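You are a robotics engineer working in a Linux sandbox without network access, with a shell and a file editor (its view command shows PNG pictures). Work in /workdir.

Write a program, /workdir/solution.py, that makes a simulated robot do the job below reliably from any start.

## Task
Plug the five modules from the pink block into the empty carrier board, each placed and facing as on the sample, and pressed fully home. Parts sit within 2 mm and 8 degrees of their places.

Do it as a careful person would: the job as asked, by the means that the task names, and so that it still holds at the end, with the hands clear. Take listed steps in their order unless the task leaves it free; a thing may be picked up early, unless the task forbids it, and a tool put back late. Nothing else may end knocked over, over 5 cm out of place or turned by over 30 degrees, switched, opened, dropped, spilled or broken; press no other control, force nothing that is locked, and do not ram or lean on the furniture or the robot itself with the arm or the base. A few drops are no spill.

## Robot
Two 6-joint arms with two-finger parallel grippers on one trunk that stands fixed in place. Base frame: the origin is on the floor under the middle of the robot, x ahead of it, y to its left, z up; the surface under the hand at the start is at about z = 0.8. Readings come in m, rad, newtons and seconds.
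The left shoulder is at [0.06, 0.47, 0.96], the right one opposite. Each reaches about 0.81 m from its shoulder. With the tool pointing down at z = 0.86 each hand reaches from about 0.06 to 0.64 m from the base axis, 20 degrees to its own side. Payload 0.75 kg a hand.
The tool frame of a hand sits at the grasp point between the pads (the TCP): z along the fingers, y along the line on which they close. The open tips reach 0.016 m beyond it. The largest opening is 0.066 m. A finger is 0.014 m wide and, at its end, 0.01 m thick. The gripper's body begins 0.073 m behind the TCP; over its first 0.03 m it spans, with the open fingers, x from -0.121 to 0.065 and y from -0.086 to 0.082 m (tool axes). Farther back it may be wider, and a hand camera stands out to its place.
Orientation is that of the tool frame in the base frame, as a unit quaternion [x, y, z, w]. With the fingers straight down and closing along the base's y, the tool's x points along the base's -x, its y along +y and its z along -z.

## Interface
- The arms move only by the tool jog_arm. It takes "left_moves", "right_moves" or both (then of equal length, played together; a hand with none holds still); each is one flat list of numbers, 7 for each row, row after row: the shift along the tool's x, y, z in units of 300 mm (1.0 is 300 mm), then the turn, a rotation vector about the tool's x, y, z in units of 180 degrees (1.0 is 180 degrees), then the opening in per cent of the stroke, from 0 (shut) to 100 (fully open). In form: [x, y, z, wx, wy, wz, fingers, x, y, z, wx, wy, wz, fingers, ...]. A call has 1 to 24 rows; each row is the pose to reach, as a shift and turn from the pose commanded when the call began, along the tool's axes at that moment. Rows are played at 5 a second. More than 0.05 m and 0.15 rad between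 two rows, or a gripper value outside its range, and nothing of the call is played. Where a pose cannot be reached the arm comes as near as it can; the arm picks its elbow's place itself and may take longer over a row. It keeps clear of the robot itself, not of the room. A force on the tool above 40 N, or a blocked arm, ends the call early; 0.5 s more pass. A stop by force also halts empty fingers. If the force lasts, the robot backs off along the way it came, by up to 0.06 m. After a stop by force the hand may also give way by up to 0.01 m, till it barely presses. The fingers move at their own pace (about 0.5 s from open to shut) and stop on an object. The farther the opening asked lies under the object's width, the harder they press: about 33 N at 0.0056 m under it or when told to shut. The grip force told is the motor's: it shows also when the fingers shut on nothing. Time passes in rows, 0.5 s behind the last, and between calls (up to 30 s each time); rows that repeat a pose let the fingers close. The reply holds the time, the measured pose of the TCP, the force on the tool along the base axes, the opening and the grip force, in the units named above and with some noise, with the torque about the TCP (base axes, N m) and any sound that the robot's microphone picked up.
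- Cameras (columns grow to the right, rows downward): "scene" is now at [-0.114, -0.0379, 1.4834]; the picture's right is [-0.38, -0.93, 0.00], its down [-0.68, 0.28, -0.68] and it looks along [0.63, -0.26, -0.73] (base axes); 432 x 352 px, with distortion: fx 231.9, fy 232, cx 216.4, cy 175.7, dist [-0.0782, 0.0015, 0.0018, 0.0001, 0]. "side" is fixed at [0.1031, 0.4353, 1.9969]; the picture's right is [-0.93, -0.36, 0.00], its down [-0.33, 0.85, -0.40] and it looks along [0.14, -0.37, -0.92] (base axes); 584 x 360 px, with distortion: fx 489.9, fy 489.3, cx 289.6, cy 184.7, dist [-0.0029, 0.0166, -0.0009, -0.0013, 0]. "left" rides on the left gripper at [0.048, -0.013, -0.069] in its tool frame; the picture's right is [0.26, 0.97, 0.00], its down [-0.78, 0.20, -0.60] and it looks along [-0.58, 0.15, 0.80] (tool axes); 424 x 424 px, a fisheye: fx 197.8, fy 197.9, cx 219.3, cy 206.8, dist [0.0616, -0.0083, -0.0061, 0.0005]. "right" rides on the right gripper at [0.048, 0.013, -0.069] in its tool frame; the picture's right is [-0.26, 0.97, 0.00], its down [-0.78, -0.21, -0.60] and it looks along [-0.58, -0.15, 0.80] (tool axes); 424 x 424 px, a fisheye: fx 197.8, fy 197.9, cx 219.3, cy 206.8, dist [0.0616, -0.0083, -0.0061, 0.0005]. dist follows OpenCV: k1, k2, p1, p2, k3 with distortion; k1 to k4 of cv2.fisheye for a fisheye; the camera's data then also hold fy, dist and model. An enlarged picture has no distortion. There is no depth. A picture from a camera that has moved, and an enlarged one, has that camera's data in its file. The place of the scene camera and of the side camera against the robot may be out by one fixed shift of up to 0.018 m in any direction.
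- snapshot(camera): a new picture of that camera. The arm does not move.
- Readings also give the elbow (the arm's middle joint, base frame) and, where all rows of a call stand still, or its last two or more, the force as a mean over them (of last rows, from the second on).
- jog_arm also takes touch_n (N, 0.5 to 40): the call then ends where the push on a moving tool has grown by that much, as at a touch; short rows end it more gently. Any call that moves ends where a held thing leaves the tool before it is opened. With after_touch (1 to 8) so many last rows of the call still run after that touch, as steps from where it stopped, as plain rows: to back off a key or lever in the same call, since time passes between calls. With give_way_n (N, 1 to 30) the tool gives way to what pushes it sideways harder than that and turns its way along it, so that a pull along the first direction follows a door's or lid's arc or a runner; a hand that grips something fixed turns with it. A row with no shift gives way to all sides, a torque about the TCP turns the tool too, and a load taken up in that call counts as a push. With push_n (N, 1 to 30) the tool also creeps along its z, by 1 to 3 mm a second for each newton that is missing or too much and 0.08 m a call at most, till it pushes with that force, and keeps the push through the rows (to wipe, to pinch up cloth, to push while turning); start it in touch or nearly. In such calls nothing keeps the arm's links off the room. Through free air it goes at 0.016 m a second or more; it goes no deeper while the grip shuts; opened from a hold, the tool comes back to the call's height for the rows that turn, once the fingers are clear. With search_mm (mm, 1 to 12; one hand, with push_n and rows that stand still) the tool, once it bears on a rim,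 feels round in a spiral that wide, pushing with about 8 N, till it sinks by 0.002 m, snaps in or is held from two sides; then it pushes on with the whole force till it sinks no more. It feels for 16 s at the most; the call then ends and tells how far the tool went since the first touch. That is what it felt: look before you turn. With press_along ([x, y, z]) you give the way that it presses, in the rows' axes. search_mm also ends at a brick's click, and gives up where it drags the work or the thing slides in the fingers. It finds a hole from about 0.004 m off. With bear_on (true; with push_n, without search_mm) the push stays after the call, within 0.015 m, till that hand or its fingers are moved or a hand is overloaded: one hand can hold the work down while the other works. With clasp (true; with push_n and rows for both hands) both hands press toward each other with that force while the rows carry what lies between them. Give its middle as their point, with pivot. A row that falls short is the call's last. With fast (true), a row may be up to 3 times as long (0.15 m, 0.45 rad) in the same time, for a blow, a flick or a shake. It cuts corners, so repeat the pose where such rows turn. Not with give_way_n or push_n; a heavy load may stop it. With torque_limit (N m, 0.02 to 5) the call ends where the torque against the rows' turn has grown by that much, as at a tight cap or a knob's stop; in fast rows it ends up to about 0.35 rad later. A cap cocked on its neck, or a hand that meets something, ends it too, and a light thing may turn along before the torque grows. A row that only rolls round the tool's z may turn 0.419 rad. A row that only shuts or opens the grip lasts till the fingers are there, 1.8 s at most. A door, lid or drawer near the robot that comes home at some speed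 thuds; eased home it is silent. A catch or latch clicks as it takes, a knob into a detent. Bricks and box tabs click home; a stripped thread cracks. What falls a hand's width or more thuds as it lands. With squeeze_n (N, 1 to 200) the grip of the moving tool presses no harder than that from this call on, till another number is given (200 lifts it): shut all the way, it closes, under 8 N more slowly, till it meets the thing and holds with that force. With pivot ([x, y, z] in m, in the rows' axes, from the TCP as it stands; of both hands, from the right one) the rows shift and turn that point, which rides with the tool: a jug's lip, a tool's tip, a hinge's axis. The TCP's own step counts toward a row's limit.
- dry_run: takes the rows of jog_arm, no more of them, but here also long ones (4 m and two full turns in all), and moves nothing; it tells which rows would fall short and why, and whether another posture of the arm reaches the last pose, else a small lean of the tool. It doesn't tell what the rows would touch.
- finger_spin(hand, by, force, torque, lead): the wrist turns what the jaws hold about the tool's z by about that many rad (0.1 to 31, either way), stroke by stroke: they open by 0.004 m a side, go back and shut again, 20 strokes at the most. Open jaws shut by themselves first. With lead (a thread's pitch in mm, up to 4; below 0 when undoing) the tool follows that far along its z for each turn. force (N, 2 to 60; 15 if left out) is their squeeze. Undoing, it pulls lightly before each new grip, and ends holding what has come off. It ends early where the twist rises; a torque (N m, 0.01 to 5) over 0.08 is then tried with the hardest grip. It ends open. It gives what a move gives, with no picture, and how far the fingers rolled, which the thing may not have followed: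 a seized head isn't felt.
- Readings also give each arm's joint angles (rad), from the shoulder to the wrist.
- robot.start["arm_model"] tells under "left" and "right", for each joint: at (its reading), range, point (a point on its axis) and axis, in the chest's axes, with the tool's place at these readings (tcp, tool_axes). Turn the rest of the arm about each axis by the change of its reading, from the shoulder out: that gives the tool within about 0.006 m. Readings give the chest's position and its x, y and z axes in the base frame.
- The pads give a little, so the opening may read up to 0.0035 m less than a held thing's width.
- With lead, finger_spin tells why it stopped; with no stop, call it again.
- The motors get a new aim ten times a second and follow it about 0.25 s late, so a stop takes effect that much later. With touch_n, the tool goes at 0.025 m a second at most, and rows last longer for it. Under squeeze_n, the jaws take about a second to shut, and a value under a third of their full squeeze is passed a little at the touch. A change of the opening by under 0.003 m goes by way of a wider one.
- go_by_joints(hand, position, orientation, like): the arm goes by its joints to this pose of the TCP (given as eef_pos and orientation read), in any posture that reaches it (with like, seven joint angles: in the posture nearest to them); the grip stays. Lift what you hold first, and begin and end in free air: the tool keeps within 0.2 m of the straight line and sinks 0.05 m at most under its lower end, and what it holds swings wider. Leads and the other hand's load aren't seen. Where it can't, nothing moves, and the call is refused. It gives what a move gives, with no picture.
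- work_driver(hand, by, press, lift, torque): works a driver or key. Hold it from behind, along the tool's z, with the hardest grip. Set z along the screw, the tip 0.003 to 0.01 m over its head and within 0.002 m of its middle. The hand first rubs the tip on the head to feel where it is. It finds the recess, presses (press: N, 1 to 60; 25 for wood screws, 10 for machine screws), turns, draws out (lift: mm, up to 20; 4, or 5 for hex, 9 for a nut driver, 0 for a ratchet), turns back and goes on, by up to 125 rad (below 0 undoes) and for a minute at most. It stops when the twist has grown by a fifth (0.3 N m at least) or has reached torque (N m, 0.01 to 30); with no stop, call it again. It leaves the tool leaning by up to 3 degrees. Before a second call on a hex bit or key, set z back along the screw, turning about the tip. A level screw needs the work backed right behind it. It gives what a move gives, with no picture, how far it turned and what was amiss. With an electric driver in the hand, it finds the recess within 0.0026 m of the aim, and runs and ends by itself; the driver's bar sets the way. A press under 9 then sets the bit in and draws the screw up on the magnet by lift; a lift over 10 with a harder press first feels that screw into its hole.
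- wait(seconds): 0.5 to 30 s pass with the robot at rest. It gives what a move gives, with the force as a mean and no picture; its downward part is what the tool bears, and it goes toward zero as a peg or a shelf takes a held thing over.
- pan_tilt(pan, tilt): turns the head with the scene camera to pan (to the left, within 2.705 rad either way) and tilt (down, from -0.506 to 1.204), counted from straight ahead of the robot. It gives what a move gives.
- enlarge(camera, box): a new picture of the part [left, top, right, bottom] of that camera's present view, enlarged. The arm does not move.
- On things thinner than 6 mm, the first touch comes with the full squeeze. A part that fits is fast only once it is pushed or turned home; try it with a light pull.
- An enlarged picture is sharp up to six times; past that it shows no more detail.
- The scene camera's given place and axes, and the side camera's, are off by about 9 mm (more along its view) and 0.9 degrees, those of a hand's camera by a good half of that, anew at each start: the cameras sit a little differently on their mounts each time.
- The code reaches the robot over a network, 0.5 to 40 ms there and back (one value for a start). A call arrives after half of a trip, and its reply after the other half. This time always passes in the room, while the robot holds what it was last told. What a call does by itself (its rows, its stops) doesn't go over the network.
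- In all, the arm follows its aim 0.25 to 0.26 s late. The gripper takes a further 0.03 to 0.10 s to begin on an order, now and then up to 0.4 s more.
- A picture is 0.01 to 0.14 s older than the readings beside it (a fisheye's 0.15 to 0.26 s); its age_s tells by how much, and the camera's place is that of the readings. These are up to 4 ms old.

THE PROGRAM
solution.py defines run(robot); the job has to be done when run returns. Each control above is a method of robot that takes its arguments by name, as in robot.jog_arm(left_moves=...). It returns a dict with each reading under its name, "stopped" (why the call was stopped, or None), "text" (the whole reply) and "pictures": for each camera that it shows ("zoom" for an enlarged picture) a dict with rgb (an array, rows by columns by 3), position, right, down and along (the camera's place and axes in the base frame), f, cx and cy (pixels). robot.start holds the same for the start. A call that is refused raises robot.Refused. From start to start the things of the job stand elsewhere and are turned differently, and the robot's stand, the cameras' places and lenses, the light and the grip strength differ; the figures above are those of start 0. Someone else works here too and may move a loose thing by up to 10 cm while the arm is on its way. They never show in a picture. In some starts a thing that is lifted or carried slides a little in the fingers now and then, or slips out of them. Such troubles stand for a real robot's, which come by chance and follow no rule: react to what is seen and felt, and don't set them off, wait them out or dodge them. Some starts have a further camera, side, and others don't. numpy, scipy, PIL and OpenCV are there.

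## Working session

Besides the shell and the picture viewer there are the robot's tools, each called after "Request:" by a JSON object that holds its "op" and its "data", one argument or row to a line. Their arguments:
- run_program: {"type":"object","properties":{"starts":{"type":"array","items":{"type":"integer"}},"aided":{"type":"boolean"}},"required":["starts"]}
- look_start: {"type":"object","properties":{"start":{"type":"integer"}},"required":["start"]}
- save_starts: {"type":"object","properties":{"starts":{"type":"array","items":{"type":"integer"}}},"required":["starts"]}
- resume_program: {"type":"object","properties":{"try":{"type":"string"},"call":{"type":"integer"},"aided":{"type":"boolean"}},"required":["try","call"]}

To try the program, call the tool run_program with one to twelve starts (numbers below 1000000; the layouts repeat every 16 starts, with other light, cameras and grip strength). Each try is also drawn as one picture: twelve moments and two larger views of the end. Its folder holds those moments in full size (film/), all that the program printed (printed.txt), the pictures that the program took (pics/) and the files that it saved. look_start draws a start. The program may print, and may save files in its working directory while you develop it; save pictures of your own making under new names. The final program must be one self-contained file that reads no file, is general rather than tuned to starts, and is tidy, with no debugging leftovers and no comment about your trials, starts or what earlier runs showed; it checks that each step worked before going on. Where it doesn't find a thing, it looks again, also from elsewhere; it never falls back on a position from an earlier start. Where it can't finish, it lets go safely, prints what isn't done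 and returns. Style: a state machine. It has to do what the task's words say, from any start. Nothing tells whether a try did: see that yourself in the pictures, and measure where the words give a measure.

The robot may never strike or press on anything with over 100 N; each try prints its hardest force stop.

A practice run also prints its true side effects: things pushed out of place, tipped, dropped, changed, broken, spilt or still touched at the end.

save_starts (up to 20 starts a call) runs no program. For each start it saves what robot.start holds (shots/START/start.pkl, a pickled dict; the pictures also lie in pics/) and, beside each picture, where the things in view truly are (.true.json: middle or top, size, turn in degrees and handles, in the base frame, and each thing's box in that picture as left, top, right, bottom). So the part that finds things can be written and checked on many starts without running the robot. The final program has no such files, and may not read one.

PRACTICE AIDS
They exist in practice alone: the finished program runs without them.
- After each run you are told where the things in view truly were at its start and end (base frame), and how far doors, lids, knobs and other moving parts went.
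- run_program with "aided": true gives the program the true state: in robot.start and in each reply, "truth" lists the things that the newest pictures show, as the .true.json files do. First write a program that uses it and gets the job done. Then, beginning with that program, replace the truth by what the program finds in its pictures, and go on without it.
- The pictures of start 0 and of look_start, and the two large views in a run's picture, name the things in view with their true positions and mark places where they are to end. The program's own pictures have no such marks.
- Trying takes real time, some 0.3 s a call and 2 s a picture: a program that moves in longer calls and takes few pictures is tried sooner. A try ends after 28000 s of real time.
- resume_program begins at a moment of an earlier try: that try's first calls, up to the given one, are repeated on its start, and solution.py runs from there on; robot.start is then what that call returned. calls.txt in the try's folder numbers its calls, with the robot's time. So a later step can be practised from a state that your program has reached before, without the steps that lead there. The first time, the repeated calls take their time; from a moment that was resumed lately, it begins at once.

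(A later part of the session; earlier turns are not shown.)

```bash
cd /workdir; cat src/00_head.py src/10_shapes.py src/30_arm.py
```

```text
"""Plug five modules into the carrier board, each placed and facing as on the sample.

Lengths are in mm, angles in rad, poses are 4 x 4 matrices.  The world frame is the robot's
base frame as the scene camera sees it; each arm is calibrated against the carrier board.
"""
import copy
import itertools
import math
from collections import Counter
from contextlib import suppress
from dataclasses import dataclass
from enum import Enum
from functools import cached_property

import cv2
import numpy as np
from scipy.optimize import least_squares
from scipy.spatial import ConvexHull
from scipy.spatial.transform import Rotation

DEG = math.pi / 180
X, Y, Z = np.eye(3)
TABLE = 800.0


# ---------------------------------------------------------------- poses

def frame(R=np.eye(3), p=(0, 0, 0)):
    T = np.eye(4)
    T[:3, :3], T[:3, 3] = R, p
    return T


def shift(p):
    return frame(p=p)


def inv(T):
    return frame(T[:3, :3].T, -T[:3, :3].T @ T[:3, 3])


def turn(vector):
    return cv2.Rodrigues(np.asarray(vector, float))[0]


def turn_of(R):
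    return Rotation.from_matrix(R).as_rotvec()


def apply(T, points):
    return np.asarray(points, float) @ T[:3, :3].T + T[:3, 3]


def norm(v):
    return np.linalg.norm(v, axis=-1)


def unit(v):
    return v / (norm(v)[..., None] + 1e-12)


def angle(a, b):
    return math.atan2(norm(np.cross(a, b)), np.dot(a, b))


def swing(a, b):
    """The smallest rotation that takes direction a to direction b."""
    return turn(unit(np.cross(a, b)) * angle(a, b))


def heading(R):
    """The turn about the vertical that is left of R when its tilt is taken out."""
    level = swing(R[:3, 2], Z) @ R[:3, :3]
    return math.atan2(level[1, 0], level[0, 0])


def offset(A, B):
    """Shift and rotation vector that take pose A to pose B."""
    return np.r_[B[:3, 3] - A[:3, 3], turn_of(B[:3, :3] @ A[:3, :3].T)]


def moved(T, step):
    return frame(turn(step[3:]) @ T[:3, :3], T[:3, 3] + step[:3])


def grid(xs, ys, z):
    x, y = np.meshgrid(xs, ys)
    return np.stack([x, y, np.full(x.shape, z)], -1).astype(float)


# ---------------------------------------------------------------- what the things look like

PAINT = dict(black=(20, 20, 20), white=(215, 215, 210), metal=(160, 160, 155), plate=(200, 205, 215),
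             red=(175, 25, 30), yellow=(210, 175, 20), blue=(20, 75, 170), green=(45, 125, 50),
             purple=(100, 30, 95), orange=(215, 130, 40), teal=(35, 135, 125), pink=(230, 150, 160),
             shade=(100, 45, 55), wood=(175, 150, 110))


def box(x, y, bottom, top, length, width):
    return np.array([(x + i * length / 2, y + j * width / 2, z)
                     for i in (-1, 1) for j in (-1, 1) for z in (bottom, top)])


def drum(x, y, bottom, top, radius, top_radius=None, sides=16):
    a = np.arange(sides) * 2 * math.pi / sides
    return np.vstack([np.c_[x + r * np.cos(a), y + r * np.sin(a), np.full(sides, z)]
                      for z, r in ((bottom, radius), (top, top_radius or radius))])


class Shape:
    """Convex parts (corners, paint, trust in their edges) and printed lines, with points along the edges."""

    def __init__(self, parts, lines=(), spacing=1.5):
        self.parts = parts
        self.corners = np.vstack([part[0] for part in parts])
        self.middle = (self.corners.min(0) + self.corners.max(0)) / 2
        self.radius = norm(self.corners - self.middle).max()
        self.paint = np.array([PAINT[part[1]] for part in parts], float)
        hulls = [ConvexHull(part[0]) for part in parts]
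        self.centroid = np.average([hull.points.mean(0) for hull in hulls], 0, [hull.volume for hull in hulls])
        planes, edges = [], [(a, b, -1, 1, Z, -Z) for a, b in lines]
        for k, ((corners, _, trust), hull) in enumerate(zip(parts, hulls)):
            planes.append(np.unique(hull.equations.round(6), axis=0))
            for face, (triangle, neighbours) in enumerate(zip(hull.simplices, hull.neighbors)):
                for opposite, other in enumerate(neighbours):
                    n1, n2 = hull.equations[face, :3], hull.equations[other, :3]
                    if trust and other > face and n1 @ n2 < 0.9999:
                        edges.append((*corners[np.delete(triangle, opposite)], k, trust, n1, n2))
        self.first_plane = np.cumsum([0] + [len(p) for p in planes[:-1]])
        self.planes = np.vstack(planes)
        rows = [(a + (b - a) * (i + 0.5) / n, unit(b - a), *rest) for a, b, *rest in edges
                for n in [max(1, int(norm(b - a) / spacing))] for i in range(n)]
        self.points, self.along, self.owner, self.trust, self.face1, self.face2 = map(np.array, zip(*rows))

    def cast(self, eye, points):
        """For rays from the eye: how far before each point they meet a part, and which part (-1: none)."""
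        slope = self.planes[:, :3] @ unit(points - eye).T
        slope[np.abs(slope) < 1e-9] = 1e-9
        way = -(self.planes[:, :3] @ eye + self.planes[:, 3])[:, None] / slope
        enter = np.maximum.reduceat(np.where(slope < 0, way, -np.inf), self.first_plane)
        leave = np.minimum.reduceat(np.where(slope > 0, way, np.inf), self.first_plane)
        enter = np.where((enter < leave - 0.05) & (leave > 0), enter, np.inf)
        first = enter.min(0)
        return norm(points - eye) - first, np.where(np.isfinite(first), enter.argmin(0), -1)

    def height(self, R):
        """How high the middle lies when the shape rests on a level surface, turned by R."""
        return -((self.corners - self.middle) @ R[2, :3]).min()

    def settled(self, axis, tilt):
        """The tilt (whole degrees) at which the shape comes to rest when it is let go at the given one."""
        while True:
            heights = [-((self.corners - self.centroid) @ turn(axis * (tilt + d) * DEG)[2]).min() for d in (0, -1, 1)]
            if np.argmin(heights) == 0:
                return tilt
            tilt += (0, -1, 1)[np.argmin(heights)]


BOARD_TOP = 12.0        # the carrier's face over the table
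SOCKET_TOP = 9.0        # a socket's rim over the carrier's face
SEATED = 13.2           # a seated module's face over the carrier's face
PCB = 1.6               # thickness of a module's board
PLUG_END = 12.0         # a plug's end under the module's face
PLUG_WIDTH = 5.8
COLLAR_END = SEATED - SOCKET_TOP    # the wider root of a plug, which comes to lie on the socket's rim


class Module:
    """A module in its own frame: the origin is the middle of its face, the plug lies along x."""

    def __init__(self, name, colour, size, socket, socket_length, fittings):
        self.name, self.colour, self.size = name, colour, np.array(size)
        self.socket, self.socket_length = socket, socket_length
        self.plug_size = (socket_length - 4.4, PLUG_WIDTH)
        plug = (box(0, 0, -PLUG_END, -PCB, *self.plug_size), 'black', 0.3)
        board = (box(0, 0, -PCB, 0, *(self.size - 0.1)), colour, 1)
        collar = (box(0, 0, -COLLAR_END, -PCB, socket_length - 0.4, PLUG_WIDTH + 4), 'black', 0.3)
        self.shape = Shape([plug, board, collar] + fittings, spacing=1.0)

    def seat(self, facing=0.0):
        return frame(turn(Z * facing), (*self.socket, SEATED))


def key(x, y, colour):
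    return [(box(x, y, 0, 3.4, 6.3, 6.3), 'black', 1), (drum(x, y, 3.9, 7.0, 3.9), colour, 1)]


MODULES = [
    Module('controller', 'purple', (52, 22), (-22, 28.5), 35.2, [
        (box(-22.3, 0, 0, 3.3, 7.7, 7.3), 'metal', 0.3), (box(4, 0, 0, 1.1, 9, 8.9), 'black', 1),
        (box(-10, 0, 0, 1.1, 4, 4.9), 'black', 1), (box(19, 0, 0, 2.5, 4.2, 5.1), 'metal', 0.3)]),
    Module('radio', 'green', (32, 18), (40, 28.5), 16.2, [
        (box(-6, 0, 0, 2.8, 16.8, 14.8), 'metal', 0.5)]),
    Module('screen', 'blue', (32, 30), (0, -19.5), 24.2, [
        (box(0, 3.5, 0, 2.5, 28.8, 18.8), 'black', 1), (box(0, -10, 0, 0.2, 13.9, 8), 'orange', 1)]),
    Module('keypad', 'yellow', (30, 30), (45, -19.5), 28.2,
           key(0, 9, 'white') + key(9, 0, 'blue') + key(0, -9, 'black') + key(-9, 0, 'red')),
    Module('thumbstick', 'red', (28, 30), (-45, -19.5), 20.2, [
        (box(0, 1, 0, 9.7, 15.7, 15.7), 'metal', 0.1), (box(0, -10.1, 0, 7.5, 9.8, 4.3), 'teal', 1),
        (drum(0, 1, 10, 15, 9, 5.3), 'black', 0.3), (drum(0, 1, 15, 23, 2.5, sides=8), 'black', 0),
        (drum(0, 1, 23, 25.5, 9), 'black', 0.5)]),
]


def board_shape(mounted):
    """A board in its own frame (origin in the middle of its face), with modules at the given poses."""
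    parts = [(box(0, 0.6, -11.4, -7.8, 137.15, 122.6), 'plate', 0.3), (box(0, 0.5, -PCB, 0, 128, 87), 'white', 0)]
    lines = []
    for module in MODULES:
        parts.append((box(*module.socket, 0, SOCKET_TOP, module.socket_length, 10.2), 'black', 1))
        corners = box(*module.socket, 0.02, 0.02, *(module.size - 0.17))[[0, 2, 6, 4]]
        lines += zip(corners, np.roll(corners, 1, 0))
    for module, pose in mounted.items():
        parts += [(apply(pose, corners), paint, trust) for corners, paint, trust in module.shape.parts[1:]]
    return Shape(parts, lines, spacing=2.0)


BOARD = board_shape({})
SAMPLE = board_shape({module: module.seat() for module in MODULES})
SAMPLE_SPACE = Shape([(box(0, 2, -BOARD_TOP, 40, 140, 130), 'white', 1)], spacing=20)
BLOCK_TOP = 9.0
BLOCK_SLOTS = [(-27, 54, 25), (27, 54, 17), (0, 2, 32), (-27, -50, 21), (27, -50, 13)]     # x, y, length
BLOCK = Shape([(box(0, 0, -BLOCK_TOP, -0.2, 103.9, 155.9), 'shade', 0), (box(0, 0, -0.2, 0, 104, 156), 'pink', 1)]
              + [(box(x, y, 0, 0.1, length, 6.9), 'shade', 1) for x, y, length in BLOCK_SLOTS], spacing=2.0)
TRAY_TOP = 16.0
TRAY = Shape([(box(0, 0, -TRAY_TOP, 0, 53, 53), 'black', 1), (drum(0, 0, 0, 8, 13.5, 12.5), 'white', 0),
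              (drum(0, 0, 8, 16, 12.5, 3), 'white', 0)], spacing=2.0)
TIP = 16.0              # the ends of the pads beyond the tool's origin


def finger_shape(gap, length=44.0):
    """Both fingers as they look, in the tool frame, from their tips back over the given length."""
    tip = np.array([(x, gap / 2 + y, 14.6) for x in (-1.3, 8.7) for y in (-0.25, 1.55)])
    root = np.array([(x, gap / 2 + y, -29.4) for x in (-17.1, 17.6) for y in (4.25, 20.7)])
    finger = np.vstack([tip, tip + (root - tip) * length / 44])
    return Shape([(finger * (1, side, 1), 'black', 1) for side in (-1, 1)], spacing=1.0)


# ---------------------------------------------------------------- the robot

DOWN = np.diag([-1.0, 1.0, -1.0])
FLANGE = np.array([[0.0, 0.0, 1.0], [0.0, 1.0, 0.0], [-1.0, 0.0, 0.0]])
FULL_GAP = 66.1
GRIPPER_BODY = np.array([(x, side * y, z) for side in (-1, 0, 1) for x, y, z in [
    (-110, 25, -95), (-121, 25, -119), (-70, 25, -80), (68, 25, -77), (57, 25, -62),
    (-25, 86, -73), (25, 86, -73)]], float)
JOINT_LOW = np.array([-2.9, -2.6, 0.42, -1.7, 0.35, -2.9])
JOINT_HIGH = np.array([2.9, -0.1, 2.6, 1.7, 2.1, 2.9])
JOINT_EASE = np.array([0.1, 0.1, 0.4, 0.2, 0.15, 0.1])      # the distance from a limit at which a joint works well
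USUAL_LEADS = np.array([[-0.003, -0.035, -0.014, 0, 0, 0],  # how far a joint's aim lies from it as it turns back
                        [0.003, -0.004, 0.001, 0, 0, 0]])   # and as it turns forward
FEEDBACK = np.array([0.7, 0.7, 0.5, 0.4, 0.3, 0.5])         # the share of each joint's lag made up for in a step


class Setback(Exception):
    """A step did not work out; the message says what was seen or felt."""


def pointing(yaw, lean=(0, 0)):
    """A tool pointing down, turned by the yaw, its wrist leaning by the given angles toward x and y."""
    return turn(np.cross(Z, (*lean, 0))) @ turn(Z * yaw) @ DOWN


class Body:
    """The robot's calls, its newest readings and the sounds it has heard."""

    def __init__(self, robot):
        self.robot, self.readings, self.sounds = robot, robot.start, []

    def call(self, name, **arguments):
        try:
            reply = getattr(self.robot, name)(**arguments)
        except self.robot.Refused as refusal:
            raise Setback(f'{name} was refused: {refusal}') from refusal
        if 'left_eef_pos' in reply:
            self.readings = reply
        if reply.get('heard'):
            self.sounds.append(str(reply['heard']))
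        return reply

    def enlarge(self, camera, lens, place, radius):
        """An enlarged picture of a ball round the place; lens is the camera's whole view, at its present pose."""
        along = unit(place - lens.eye)
        right = unit(np.cross(along, lens.pose[:3, 1]))
        a = np.linspace(0, 2 * math.pi, 16)[:, None]
        pixels = lens.project(place + radius * (np.cos(a) * right + np.sin(a) * np.cross(along, right)))
        low = np.clip(pixels.min(0), 0, lens.size - 40)
        high = np.clip(pixels.max(0) + 1, low + 30, lens.size)
        return View(self.call('enlarge', camera=camera, box=[int(v) for v in (*low, *high)])['pictures']['zoom'])


class Head:
    """The scene camera."""

    def __init__(self, body):
        self.body = body
        self.lens = View(body.readings['pictures']['scene'])

    def face(self, place):
        way = place - self.lens.eye
        self.body.call('pan_tilt', pan=math.atan2(way[1], way[0]), tilt=min(1.2, math.atan2(-way[2], norm(way[:2]))))
        self.body.call('wait', seconds=0.5)
        self.lens = View(self.body.call('snapshot', camera='scene')['pictures']['scene'])

    def look(self, place, radius):
        return self.body.enlarge('scene', self.lens, place, radius)


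class Arm:
    """One arm with its gripper and camera.

    The motors' readings differ from where the fingers truly are.  Poses named 'read' or 'aim' are
    in the readings' terms; all others are true poses, by way of the calibration in self.errors.
    """

    def __init__(self, body, hand):
        self.body, self.hand = body, hand
        start = body.readings
        model = start['arm_model'][hand]
        chest = frame(np.transpose(start['chest axes']), 1000 * np.array(start['chest position']))
        joints = apply(chest, 1000 * np.array([*model['point'], model['tcp']]))
        self.shoulder = joints[1]
        self.side = np.sign(self.shoulder[1])
        self.upper, self.fore, self.wrist = norm(np.diff(joints[[1, 3, 5, 7]], axis=0))
        self.errors = np.zeros(15)      # joint offsets, the tool's shift and turn, the arm's shift
        self.sightings = []
        self.aim = self.read()
        self.wanted = None              # the joint angles that the last steering step was to reach
        self.astray = True              # whether the robot's own aim is unknown, as at first and after a stop
        self.leads = USUAL_LEADS.copy()
        self.friction = 0.0             # the push that is read while the tool sinks freely
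        self.opening = self.gap
        self.lens = View(start['pictures'][hand])
        self.given_mount = inv(self.aim) @ self.lens.pose
        self.mount = self.given_mount

    # -- kinematics

    def chain(self, a):
        upper = turn(Z * a[0]) @ turn(Y * a[1])
        fore = upper @ turn(Y * a[2])
        hand = fore @ turn(X * a[3]) @ turn(Y * a[4]) @ turn(X * a[5])
        reach = self.upper * upper[:, 0] + self.fore * fore[:, 0] + self.wrist * hand[:, 0]
        return frame(hand @ FLANGE, self.shoulder + reach)

    def angles(self, T):
        """The joint angles for a pose, or for each of a stack of poses."""
        x, y, z = np.moveaxis(T[..., :3, 3] - self.wrist * T[..., :3, 2] - self.shoulder, -1, 0)
        cosine = (x * x + y * y + z * z - self.upper**2 - self.fore**2) / (2 * self.upper * self.fore)
        bend = np.arccos(np.clip(cosine, -1, math.cos(0.3)))
        waist = np.arctan2(y, x)
        rise = np.arctan2(z, np.hypot(x, y))
        shoulder = -rise - np.arctan2(self.fore * np.sin(bend), self.upper + self.fore * np.cos(bend))
        slope = shoulder + bend
        along = np.stack([np.cos(waist) * np.cos(slope), np.sin(waist) * np.cos(slope), -np.sin(slope)], -1)
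        across = np.stack([-np.sin(waist), np.cos(waist), 0 * waist], -1)
        R = np.stack([along, across, np.cross(along, across)], -2) @ T[..., :3, :3] @ FLANGE.T
        return np.stack([waist, shoulder, bend, np.arctan2(R[..., 1, 0], -R[..., 2, 0]),
                         np.arccos(np.clip(R[..., 0, 0], -1, 1)), np.arctan2(R[..., 0, 1], R[..., 0, 2])], -1)

    def true(self, read, errors=None):
        e = self.errors if errors is None else errors
        return shift(e[12:]) @ self.chain(self.angles(read) + e[:6]) @ frame(turn(e[9:12]), e[6:9])

    def joints_for(self, T):
        e = self.errors
        return self.angles(shift(-e[12:]) @ T @ inv(frame(turn(e[9:12]), e[6:9]))) - e[:6]

    def ease(self, T):
        """How well the arm reaches the pose: below 0 not at all, from 1 on with ease."""
        a = self.joints_for(T)
        return (np.minimum(a - JOINT_LOW, JOINT_HIGH - a) / JOINT_EASE).min(-1)

    def learn(self, view, seen, known):
        """Refine the calibration from a landmark that lies at the known pose and was seen at another."""
        self.sightings.append((self.angles(view.read), known @ inv(seen) @ view.tool))
        usual = np.repeat((0.02, 0.06, 1, 0.006, 20), 3)
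        scatter = np.repeat((0.6, 0.003), 3)

        def misfit(x):
            e = x * usual
            before, after = shift(e[12:]), frame(turn(e[9:12]), e[6:9])
            return np.concatenate([x, *(offset(before @ self.chain(a + e[:6]) @ after, tool) / scatter
                                        for a, tool in self.sightings)])
        self.errors = usual * least_squares(misfit, self.errors / usual, loss='soft_l1', f_scale=2, max_nfev=12).x

    # -- readings

    def reading(self, name):
        return self.body.readings[f'{self.hand}_{name}']

    def read(self):
        R = Rotation.from_quat(self.reading('orientation')).as_matrix()
        return frame(R, 1000 * np.array(self.reading('eef_pos')))

    @property
    def tool(self):
        return self.true(self.read())

    @property
    def gap(self):
        return 1000 * self.reading('finger_gap')

    @property
    def push(self):
        """The upward force on the tool, with the joints' friction in it."""
        return self.reading('force')[2]

    def look(self, place, radius):
        self.lens.pose = self.tool @ self.mount
        view = self.body.enlarge(self.hand, self.lens, place, radius)
        view.read = view.pose @ inv(self.given_mount)
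        view.tool = self.true(view.read)
        view.pose = view.tool @ self.mount
        view.screens = [(finger_shape(self.gap, 75), view.tool)]
        return view

    def viewpoints(self, place, distances):
        """Poses in reach from which the camera sees the place between the open fingers, nearest first."""
        outward = unit((place - self.shoulder)[:2])
        eye, poses = self.mount[:3, 3], []
        for distance, through, lean, yaw in itertools.product(distances, (28, -10), (0, 15, 30), range(0, 360, 30)):
            R = pointing(yaw * DEG, -outward * lean * DEG)
            sight = unit((through, 0, TIP) - eye)
            if (R @ sight)[2] < -0.6:
                poses.append(frame(R, place - R @ (eye + distance * sight)))
        return [T for T in poses if T[2, 3] > TABLE + 90 and apply(T, GRIPPER_BODY)[:, 2].min() > TABLE + 110
                and T[0, 3] > 200 and self.ease(shift(Z * 30) @ T) > 0.6]

    # -- motion

    def play(self, aims, opening=None, **options):
        """Play rows of aims; a stop on the way raises a Setback."""
        self.opening = min(self.opening if opening is None else opening, FULL_GAP)
        for first in range(0, len(aims), 24):
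            rows, origin = [], inv(self.aim)
            for aim in aims[first:first + 24]:
                step = origin @ aim
                rows += [*step[:3, 3] / 300, *turn_of(step[:3, :3]) / math.pi, 100 * (self.opening / FULL_GAP)]
            reply = self.body.call('jog_arm', **{f'{self.hand}_moves': [float(v) for v in rows]}, **options)
            self.aim = aim
            if reply['stopped']:
                self.aim, self.wanted, self.astray = self.read(), None, True
                raise Setback(f'the {self.hand} arm stopped: {reply["stopped"]}')

    def path(self, A, B, stride=25):
        """Aims from A to B on a straight line, turning the way that the wrist can follow."""
        yaw = heading(A[:3, :3] @ DOWN)
        change = self.angles(B) - self.angles(A)
        sweep = change[0] - change[5]
        sweep += (heading(B[:3, :3] @ DOWN) - yaw - sweep + math.pi) % (2 * math.pi) - math.pi
        rotation = math.hypot(sweep, angle(A[:3, 2], B[:3, 2]))
        count = max(1, math.ceil(max(norm(B[:3, 3] - A[:3, 3]) / stride, rotation / 0.11)))
        blends = [(A + (B - A) * share, yaw + sweep * share) for share in np.arange(1, count + 1) / count]
        return [frame(swing(Z, -T[:3, 2]) @ turn(Z * turned) @ DOWN, T[:3, 3]) for T, turned in blends]

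    def move(self, *poses, opening=None):
        """Go through the poses on straight lines, each big joint's aim leading the way that it turns."""
        track = [self.read()]
        for T in poses:
            track += self.path(track[-1], self.chain(self.joints_for(T)))
        joints = self.angles(np.array(track))
        turning = np.diff(joints, axis=0)
        joints += np.where(np.vstack([turning[0], turning]) > 0, self.leads[1], self.leads[0])
        aims = self.path(self.aim, self.chain(joints[0]), 47)
        for aim in map(self.chain, joints[1:]):
            step = offset(aims[-1], aim)
            aims += [aim] if norm(step[:3]) < 48 and norm(step[3:]) < 0.145 else self.path(aims[-1], aim)
        self.wanted = None
        self.play(aims + aims[-1:], opening)
        lead = self.angles(self.aim) - self.angles(self.read())
        for joint, turned in enumerate(turning[-1, :3]):
            if abs(turned) > 0.012:
                self.leads[int(turned > 0), joint] += 0.4 * (lead[joint] - self.leads[int(turned > 0), joint])

    def travel(self, T, height, opening=None):
        """Go up, across with the tool at least that high over the table, and down to the pose."""
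        here = self.tool
        top = max(TABLE + height, min(here[2, 3], T[2, 3]))
        corners = [shift(Z * (top - P[2, 3])) @ P for P in (here, T) if P[2, 3] < top - 3]
        self.move(*corners, T, opening=opening)

    def park(self):
        T = frame(pointing(0), (330, self.side * 450, TABLE + 240))
        if norm(offset(self.tool, T)[:3]) > 60:
            self.travel(T, 130)

    def steer(self, T):
        """One short step toward the pose; each joint's aim leads by what friction has lately held back.

        The shoulder is slow to turn back, so the tool rather leans a little about its tip."""
        now, wanted = self.angles(self.read()), self.joints_for(T)
        if wanted[1] < now[1]:
            lean = 0.01 * (now[1] - wanted[1]) / (self.joints_for(self.leaning(T, 0.01))[1] - wanted[1])
            if abs(lean) < 1.2 * DEG:
                wanted = self.joints_for(self.leaning(T, lean))
        last = now if self.wanted is None else self.wanted
        lead = self.angles(self.aim) - last + FEEDBACK * (last - now)
        if wanted[1] > now[1] + 0.002:
            lead[1] = max(lead[1], self.leads[1, 1] - 0.002)
        if wanted[1] < now[1] - 0.003:
            lead[1] = min(lead[1], self.leads[0, 1] + 0.002)
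        self.wanted = wanted
        self.play(self.path(self.aim, self.chain(wanted + lead), 12))

    def leaning(self, T, lean):
        """The pose turned about the fingers' tip, away from the shoulder."""
        tip = shift(apply(T, Z * TIP))
        axis = unit(np.cross(Z, T[:3, 3] - self.shoulder))
        return tip @ frame(turn(axis * lean)) @ inv(tip) @ T

    def height_over(self, T):
        return self.tool[2, 3] - T[2, 3]

    def lower(self, T, step):
        """Steer down the vertical through the pose until there or held up; gives the height that is left."""
        height, stalls = self.height_over(T), 0
        miss = offset(self.tool, T)
        if norm(miss[:2]) > 5 or norm(miss[3:]) > 2 * DEG:
            self.move(shift(Z * (height + 8)) @ T, shift(Z * height) @ T)
            height = self.height_over(T)
        while height > 0.6 and stalls < (2 if self.push > self.friction + 3.5 else 4):
            stride = min(2.0 if stalls else step, height)
            self.steer(shift(Z * (height - stride)) @ T)
            sunk, height = height - self.height_over(T), self.height_over(T)
            stalls = stalls + 1 if sunk < max(0.3, 0.2 * stride) else 0
            if sunk > 2.5 and sunk > 0.8 * stride:
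                self.friction += 0.6 * (self.push - self.friction)
        return height

    def centre(self, T, within):
        """Steer until the tool is that near the vertical through the pose, or as near as it comes."""
        for _ in range(6):
            miss = offset(self.tool, T)
            if norm(miss[:2]) < within and norm(miss[3:]) < 1.6 * DEG:
                return
            self.steer(shift(-Z * miss[2]) @ T)

    def grip(self, opening):
        """Move the fingers, with the aim where friction holds the joints, so the tool neither presses nor sinks."""
        self.wanted = None
        self.play(self.path(self.aim, self.chain(self.angles(self.read()) + 0.8 * self.leads.mean(0))))
        self.play([self.aim] * 3, opening)

    def back_off(self):
        """Rise clear of the table and, where need be, agree with the robot on the aim."""
        rise = TABLE + (110 if self.astray else 70) - self.tool[2, 3]
        if rise > 0:
            self.move(shift(Z * rise) @ self.tool)
        if self.astray:
            aim = self.read()
            self.body.call('go_by_joints', hand=self.hand, position=(aim[:3, 3] / 1000).tolist(),
                           orientation=Rotation.from_matrix(aim[:3, :3]).as_quat().tolist(),
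                           like=list(self.reading('joint angles')))
            self.aim, self.astray = aim, False
```

```bash
cd /workdir; cat src/40_plan.py; cat dev/brief.sh; cat dev/seg.py dev/show.py; cat dev/hooks.py
```

```text
# ---------------------------------------------------------------- the bench and the choice of moves

class Bench:
    """What is known of the things on the table."""

    def __init__(self):
        self.carrier = self.sample = self.block = self.tray = None
        self.facing = {}        # module: its turn on the sample
        self.loose = {}         # module: its pose
        self.mounted = {}       # module: its pose on the carrier

    def seat(self, module):
        return self.carrier @ module.seat(self.facing[module])

    def without_others(self, module):
        """The bench as it will be if this module is left to the last."""
        later = copy.copy(self)
        later.loose = {module: self.loose[module]}
        later.mounted = {m: m.seat(self.facing[m]) for m in MODULES if m is not module}
        return later

    def things(self, but=None):
        """(shape, pose) of all that has been found."""
        things = [(BOARD, self.carrier), (SAMPLE_SPACE, self.sample), (BLOCK, self.block), (TRAY, self.tray)]
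        return [thing for thing in things if thing[1] is not None] + self.modules(but)

    def modules(self, but=None):
        poses = {**self.loose, **{module: self.carrier @ pose for module, pose in self.mounted.items()}}
        return [(module.shape, pose) for module, pose in poses.items() if module is not but]


class Relief:
    """The heights of the given things on a 1 mm grid over the table."""

    CORNER, SIZE = np.array([0, -800]), np.array([1000, 1600])

    def __init__(self, things):
        heights = np.full(self.SIZE, TABLE, np.float32)
        parts = [apply(pose, part[0]) for shape, pose in things for part in shape.parts]
        for corners in sorted(parts, key=lambda corners: corners[:, 2].max()):
            cells = (corners[:, :2] - self.CORNER)[:, ::-1].round().astype(np.int32)
            cv2.fillConvexPoly(heights, cv2.convexHull(cells), corners[:, 2].max())
        self.widened = {0: heights}

    def at(self, points, room=0):
        """The greatest height within that much room of each point."""
        if room not in self.widened:
            disc = cv2.getStructuringElement(cv2.MORPH_ELLIPSE if room < 10 else cv2.MORPH_RECT, (2 * room + 1,) * 2)
            self.widened[room] = cv2.dilate(self.widened[0], disc)
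        cells = np.clip((points[..., :2] - self.CORNER).round().astype(int), 0, self.SIZE - 1)
        return self.widened[room][cells[..., 0], cells[..., 1]]

    def clearance(self, points, room):
        return (points[..., 2] - self.at(points, room)).min(-1)


PAD_WIDTH = 14.0
# Points on one finger: x, y outward from its inner face, z.  The pad is swept in closing; behind it the finger flares.
PAD = [(x * PAD_WIDTH / 2, y, z) for xs, ys, z in [((-1, -0.33, 0.33, 1), (0, 5, 10), TIP), ((-1, 1), (0, 10), TIP - 8)]
       for x in xs for y in ys]
FLARE = [(x, y, z) for width, depth, z in [(10, 11, -4), (14, 16, -17), (18, 21, -30), (20, 28, -50)]
         for x in (-width, width) for y in (3, depth)]
FINGER = np.array(PAD + FLARE, float)
SIGHT = np.array([-0.47, 0, 0.88])      # the way from a hand's camera to what it takes, in the tool frame
GRASP = np.dtype([
    ('pose', float, (4, 4)),    # the tool in the module's frame
    ('width', float),           # of what the pads hold
    ('span', float),            # of the whole module, along the line on which they close
    ('room', float),            # beside what they hold, on the way down
    ('depth', float),           # how far they reach past it
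    ('cost', float),
    ('plain', bool),            # central, deep and roomy
    ('exact', bool)])           # closing leaves the module as it lies


def exact_grasps(module):
    """Ways to hold the module by two opposite edges of its board or, from below, by its plug."""
    grasps = []
    for quarter, pitch in itertools.product(range(4), np.arange(-180, 180, 6) * DEG):
        level, across = pointing(quarter * math.pi / 2), 1 - quarter % 2
        R, span = level @ turn(Y * pitch), module.size[across]
        awkward = quarter % 2 + 4 * max(0, 1 - abs((R @ SIGHT)[2]) / 0.5)
        holds = [(slide * level[:, 0] - Z * PCB / 2, span, depth, shallow + aside)
                 for depth, shallow in ((5.5, 0), (2.5, 1.5))
                 for slide, aside in ((0, 0), (-5, 1.2), (5, 1.2), (-9, 3), (9, 3))]
        if math.cos(pitch) < -0.45:
            clear = COLLAR_END + 1.3 + PAD_WIDTH / 2 * abs(math.sin(pitch)) - 5.5 * math.cos(pitch)
            holds.append((-Z * clear, module.plug_size[across], 5.5, 0))
        for (point, width, depth, cost), (room, tight) in itertools.product(holds, ((5, 0), (3, 1))):
            pose = frame(R, point - (TIP - depth) * R[:, 2])
            grasps.append((pose, width, span, room, depth, cost + tight + awkward, cost + tight == 0, True))
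    return np.array(grasps, GRASP)


def rough_grasps(shape, pose):
    """A last resort: ways to close round the whole shape as it lies, only to bring it to a better place."""
    corners, centroid = apply(pose, shape.corners), apply(pose, shape.centroid)
    grasps = []
    for yaw, lean in itertools.product(np.arange(0, 360, 10) * DEG, np.arange(-48, 49, 12) * DEG):
        R = pointing(yaw) @ turn(Y * lean)
        across = (corners - centroid) @ R[:, 1]
        span = np.ptp(across)
        tip = centroid + R[:, 1] * (across.min() + span / 2) + R[:, 2] * 5.5
        tip[2] = max(tip[2], corners[:, 2].min() + 1.5 + PAD_WIDTH / 2 * abs(math.sin(lean)))
        grasps.append((inv(pose) @ frame(R, tip - TIP * R[:, 2]), span, span, 5, 7, 10 + span / 3, False, False))
    return np.array(grasps, GRASP)


def rest_tilts(shape, steepest):
    """(turn when let go, turn once settled, cost) for tilts at which the shape stays, or surely falls more upright.

    A lopsided module is let go leaning slightly to its heavy side, lest it rock over that way."""
    lean = turn(-X * shape.centroid[1] * 1.5 * DEG)
    tilts = []
    for axis in (X, Y):
        tried = [side * tilt for side in (-1, 1) for tilt in (15, 60, 72, 84, 100)] + [0, 180] * (axis is X)
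        for tilt in sorted({*tried, *(shape.settled(axis, tilt) or tilt * (axis is Y) for tilt in tried)}):
            end = shape.settled(axis, tilt)
            fall = abs(tilt) - abs(end)
            sure = shape.settled(axis, tilt - 5) == end == shape.settled(axis, tilt + 5)
            if sure and abs(tilt) <= steepest and (fall == 0 or 3 < fall < 50):
                cost = 2 * (end != 0) + (4 + fall / 20) * (fall > 0)
                tilts.append((turn(axis * tilt * DEG) @ lean, turn(axis * end * DEG), cost))
    return tilts


@dataclass
class Move:
    """One module to be taken by one arm, either to its seat or to a rest on the pink block."""
    cost: float
    module: Module
    arm: Arm
    grasp: np.void
    rest: np.ndarray = None     # the pose of setting down in the block's frame; None for the seat


class Planner:
    """Chooses for one module the arm, the grasp and, where no grasp reaches both ends, a rest in between."""

    RELAY = 5.0             # the cost of setting a module down and taking it anew

    def __init__(self, bench, arms, module, pose, failures=()):
        self.bench, self.arms, self.module, self.pose, self.failures = bench, arms, module, pose, failures
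        self.relief = Relief(bench.things(but=module))
        self.grasps = np.concatenate([exact_grasps(module), rough_grasps(module.shape, pose)])

    def effort(self, arm, poses, grasps):
        """For each pose of the module and each grasp: how hard it is for the arm to be there."""
        lean = np.arccos(np.clip(-poses[:, 2, :3] @ grasps['pose'][:, :3, 2].T, -1, 1))
        cost = np.full(lean.shape, np.inf)
        index = np.nonzero(lean < 56 * DEG)
        tools = poses[index[0]] @ grasps['pose'][index[1]]
        ease = np.minimum(arm.ease(tools), arm.ease(shift(Z * 35) @ tools))
        index, ease, tools = tuple(i[ease > 0] for i in index), ease[ease > 0], tools[ease > 0]
        grasps = grasps[index[1]]
        finger = np.tile(FINGER, (len(tools), 1, 1))
        finger[..., 1] += grasps['width'][:, None] / 2 + grasps['room'][:, None] * (FINGER[:, 1] > 0)
        fingers, body = (points @ tools[:, :3, :3].transpose(0, 2, 1) + tools[:, None, :3, 3]
                         for points in (np.concatenate([finger, finger * (1, -1, 1)], 1), GRIPPER_BODY))
        touching = -0.5 - self.relief.clearance(fingers, 1)
        cost[index] = ((lean[index] / (20 * DEG))**2 + 5 * np.clip(1 - ease, 0, 1)**2
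                       + 1.5 * np.clip(1 - self.relief.clearance(fingers, 3) / 2, 0, 1)
                       + np.where(touching > 0, 15 + 5 * touching, 0)
                       + 4 * np.clip((TABLE + 40 - body[..., 2].min(-1)) / 25, 0, 1)
                       + 25 * np.clip(1 - self.relief.clearance(body, 25) / 18, 0, 1)
                       + np.where((touching > 5) | (self.relief.clearance(body, 15) < 6), np.inf, 0))
        for hand, failed in self.failures:
            alike = (norm(tools[:, :3, 3] - failed[:3, 3]) < 15) & (tools[:, :3, 0] @ failed[:3, 0] > 0.97)
            cost[index] += 3 * alike * (hand == arm.hand)
        return cost

    @cached_property
    def rests(self):
        """Poses to set the module down in, in the block's frame, and what each costs from there up to the seat."""
        shape, block = self.module.shape, self.bench.block
        tilts = rest_tilts(shape, max(62, angle(self.pose[:3, 2], Z) / DEG + 20))
        spots = [np.array([x, y, 0.0]) for x in (-28, 0, 28) for y in (-24, 28)]
        spots = [spot for spot in spots if self.relief.at(apply(block, spot), 36) < block[2, 3] + 1]
        released, lying, risk = [], [], []
        for spot, yaw, (before, after, cost) in itertools.product(spots, range(0, 360, 20), tilts):
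            for poses, tilt in ((released, before), (lying, after)):
                R = turn(Z * yaw * DEG) @ tilt
                poses.append(frame(R, spot + Z * shape.height(R) - R @ shape.middle))
            risk.append(cost + self.RELAY)
        released, lying = np.reshape(released, (-1, 4, 4)), np.reshape(lying, (-1, 4, 4))
        plain = self.grasps[self.grasps['plain']]
        taking, leaving, seating = (np.hstack([self.effort(arm, poses, plain) for arm in self.arms]) for poses in
                                    (block @ lying, block @ released, self.bench.seat(self.module)[None]))
        taking += np.tile(plain['cost'], len(self.arms))
        onward = seating
        for _ in range(4):
            remaining = risk + (taking + onward).min(1)
            onward = np.minimum(seating, (leaving + remaining[:, None]).min(0, initial=np.inf))
        return released, remaining

    def best(self, arm, grasps, taking, bound=np.inf):
        """The best move with one of these grasps, given the cost of taking with each; rests only under the bound."""
        lever = norm(grasps['pose'][:, :2, 3] + grasps['pose'][:, :2, 2] * (TIP - grasps['depth'][:, None]))
        seating = taking + self.effort(arm, self.bench.seat(self.module)[None], grasps)[0] + (lever / 3.3)**2
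        seating[~grasps['exact']] = np.inf
        move = Move(seating.min(), self.module, arm, grasps[seating.argmin()])
        chosen = np.flatnonzero(taking + self.RELAY + 1 < min(move.cost, bound))
        if len(chosen):
            rests, remaining = self.rests
            chosen = chosen[np.argsort(taking[chosen])[:200]]
            costs = taking[chosen] + self.effort(arm, self.bench.block @ rests, grasps[chosen]) + remaining[:, None]
            if costs.min(initial=np.inf) < move.cost:
                rest, grasp = np.unravel_index(costs.argmin(), costs.shape)
                move = Move(costs.min(), self.module, arm, grasps[chosen[grasp]], rests[rest])
        return move

    def move(self, arm, bound=np.inf, keep=None):
        """The arm's best move for the module as it lies; keep is a pose of the tool whose turn is preferred."""
        corners = apply(self.pose, self.module.shape.corners)
        afloat = self.relief.clearance(corners[[corners[:, 2].argmin()]], 0)
        pose = shift(-Z * afloat) @ self.pose if abs(afloat) < 5 else self.pose
        taking = self.grasps['cost'] + self.effort(arm, pose[None], self.grasps)[0]
        if keep is not None:
            trace = ((pose @ self.grasps['pose'])[:, :3, :3] * keep[:3, :3]).sum((1, 2))
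            taking += 2 * ((trace - 1) / 2 < math.cos(15 * DEG))
        return self.best(arm, self.grasps, taking, bound)

    def easiest(self):
        """The best move of either arm; direct ones are tried first, as they rule out most of the rests."""
        move = min((self.move(arm, 0) for arm in self.arms), key=lambda move: move.cost)
        for arm in self.arms:
            move = min(move, self.move(arm, move.cost), key=lambda move: move.cost)
        return move
#!/bin/bash
# brief.sh RUN : moves and setbacks
for r in "$@"; do f=/workdir/runs/$r/trace.txt; [ -f $f ] || f=/workdir/runs/$r/printed.txt
echo "== $r"; awk '/^\[/{s=$1" "$2" "$3} /^   move/{if(s~/PLAN/)print s,$0} /^[a-zA-Z]/{print s,"!!",$0}' $f | cut -c1-150; done
import re,sys
def seg(run,a,b):
    on=False
    for l in open(f'/workdir/runs/{run}/trace.txt'):
        m=re.match(r'\[(\d+) ',l)
        if m: on=a<=int(m[1])<=b
        if on and not l.startswith('     no '): print(l.rstrip()[:150])
    print()
seg(sys.argv[1],int(sys.argv[2]),int(sys.argv[3]))
from dbg import *
import sys
SH={'board':BOARD,'sample':SAMPLE,'block':BLOCK,'tray':TRAY,**{m.colour:m.shape for m in MODULES}}
def pictures(run):
    """{call number: (picture, notes, last readings, stack)}"""
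    L=log(run);out={};n=-1;cur=None;last=L[0][2]
    for name,k,r,t in L:
        if name!='note':n+=1
        if 'left_eef_pos' in r:last=r
        if name=='enlarge':cur=out[n]=(r['pictures']['zoom'],[],last,t,k['camera'])
        if name=='note' and cur:cur[1].append((t,k))
    return out
def view_of(p):
    pic,ns,last,t,cam=p;v=View(pic)
    for kind,k in ns:
        if 'cam' in k:v.pose=k['cam']
        if cam!='scene' and k.get('screens'):v.tool=k['screens'][0];v.screens=[(finger_shape(1000*last[cam+'_finger_gap'],75),v.tool)]
    return v
if __name__=='__main__':
    ims=[]
    for arg in sys.argv[1:]:
        if '_' in arg:P=pictures(arg);continue
        for n in (P if arg=='all' else [min(k for k in P if k>=int(arg))]):
            v=view_of(P[n]);items={k['name']:(SH[k['name']],k['pose']) for kind,k in P[n][1] if kind=='fit' and k['name'] in SH}
            ims.append(draw(v,list(items.values()),0.5 if arg=='all' else 1,'%d %s'%(n,' '.join('%s%.2f'%(k['name'][:3],k.get('edges',0)) for _,k in P[n][1] if 'name' in k))))
    mosaic('t',ims,8 if 'all' in sys.argv else 3)

# ---- dev hooks
import builtins as _b
_T=open('trace.txt','w')
def print(*a,**k):
    _b.print(*a,file=_T,flush=True)
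    if a and isinstance(a[0],str) and a[0][:1].isalpha(): _b.print(*a)
def _D(x): return np.round(x/np.repeat((1,DEG),3),1)
def _wrap(owner,name,after):
    get=(lambda:owner[name]) if isinstance(owner,dict) else (lambda:getattr(owner,name))
    f=get()
    def g(*a,**k):
        r=f(*a,**k);after(r,*a,**k);return r
    if isinstance(owner,dict): owner[name]=g
    else: setattr(owner,name,g)
_J=[]
def _state(name):
    f=getattr(Job,name)
    def g(self):
        _J[:]=[self];m=self.move
        print('[%d t%.0f] %s %s'%(sum(n!='note' for n,*_ in _LOG)-1,self.body.readings['t'],name.upper(),m.module.colour if m else ''))
        r=f(self)
        if name in('plan','approach','align') and self.move and (name!='align' or self.move is not m):
            mv=self.move;G=mv.grasp['pose'];Q=self.destination();P=self.bench.loose.get(mv.module,Q)
            d=lambda T:'%d/%.2f'%(angle(T[:3,2],-Z)/DEG*np.sign(T[2,0]+1e-6),mv.arm.joints_for(T)[2])
            print('   move %s %s%s c%.1f g%.1f d%.1f %s>%s %s'%(mv.module.colour,mv.arm.hand[0].upper(),('Y' if abs(G[1,1])>.5 else 'X')+('rough' if not mv.grasp['exact'] else 'plug' if mv.grasp['width'] not in mv.module.size else ''),mv.cost,mv.grasp['cost'],mv.grasp['depth'],d(P@G),d(Q@G),'' if mv.rest is None else 'REST%d'%(angle(mv.rest[:3,2],Z)/DEG)))
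        if name=='grasp': print('   gap',self.move.arm.gap-self.move.grasp['width'],'held',_D(offset(inv(self.move.grasp['pose']),self.held)))
        if name=='align': print('   held',_D(offset(inv(m.grasp['pose']),self.held)),'goal',_D(offset(self.destination()@inv(self.held),self.goal)) if r is not State.CARRY else '')
        if name=='survey': print('   ',[(T[:2,3].round(),round(heading(T)/DEG,1)) for T in(self.bench.carrier,self.bench.sample,self.bench.block)])
        if name=='read_sample': print('   ',list(self.bench.facing.values()))
        return r
    setattr(Job,name,g)
for _s in State:
    if _s is not State.DONE:_state(_s.value)
def _who(n=2): return [x.function for x in _ins.stack(0)[n:n+6]]
def _fit(r,view,shape,*a,**k):
    w=[x for x in _who(3) if x!='g']
    if w[0] in('fit_whole',) : return
    _show(r,view,shape,w[0])
def _show(r,view,shape,who):
    name={id(BOARD):'board',id(SAMPLE):'sample',id(BLOCK):'block',id(TRAY):'tray',**{id(m.shape):m.colour for m in MODULES}}.get(id(shape),'fingers')
    note('fit',who=who,name=name,pose=r.pose,cam=view.pose,screens=[T for _,T in view.screens],edges=r.edges,colours=r.colours,gap=_J[0].move.arm.gap if _J[0].move else 0)
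    print('     fit %s %s e%.2f c%.2f d%.2f'%(who,name,r.edges,r.colours,r.doubt),r.pose[:3,3].round(1),'yaw %.1f tilt %.1f'%(heading(r.pose)/DEG,angle(r.pose[:3,2],Z)/DEG))
_wrap(globals(),'fit_edges',_fit)
_wrap(globals(),'fit_resting',lambda r,view,shape,*a,**k:None if 'identify' in _who(3)[:2] else _show(r,view,shape,'rest'))
_wrap(globals(),'identify',lambda r,view,m,place,*a:_show(r,view,m.shape,'identify') if r else (note('nofit',name=m.colour,place=place,cam=view.pose,args=a),print('     no',m.colour,place.round())))
_wrap(Job,'sits_home',lambda r,*a:print('     sits_home',a[2].colour,r))
def _steer(r,arm,T):
    j=_J[0];w=_who(3)
    if 'plug_in' in w or 'set_down' in w: print('       ',_D(offset(j.goal,arm.tool))[:3],arm.push,j.body.readings.get('heard') or '')
    elif 'grasp' in w: print('       ',_D(offset(j.bench.loose[j.move.module]@j.move.grasp['pose'],arm.tool))[:3],arm.push)
_wrap(Arm,'steer',_steer)
```

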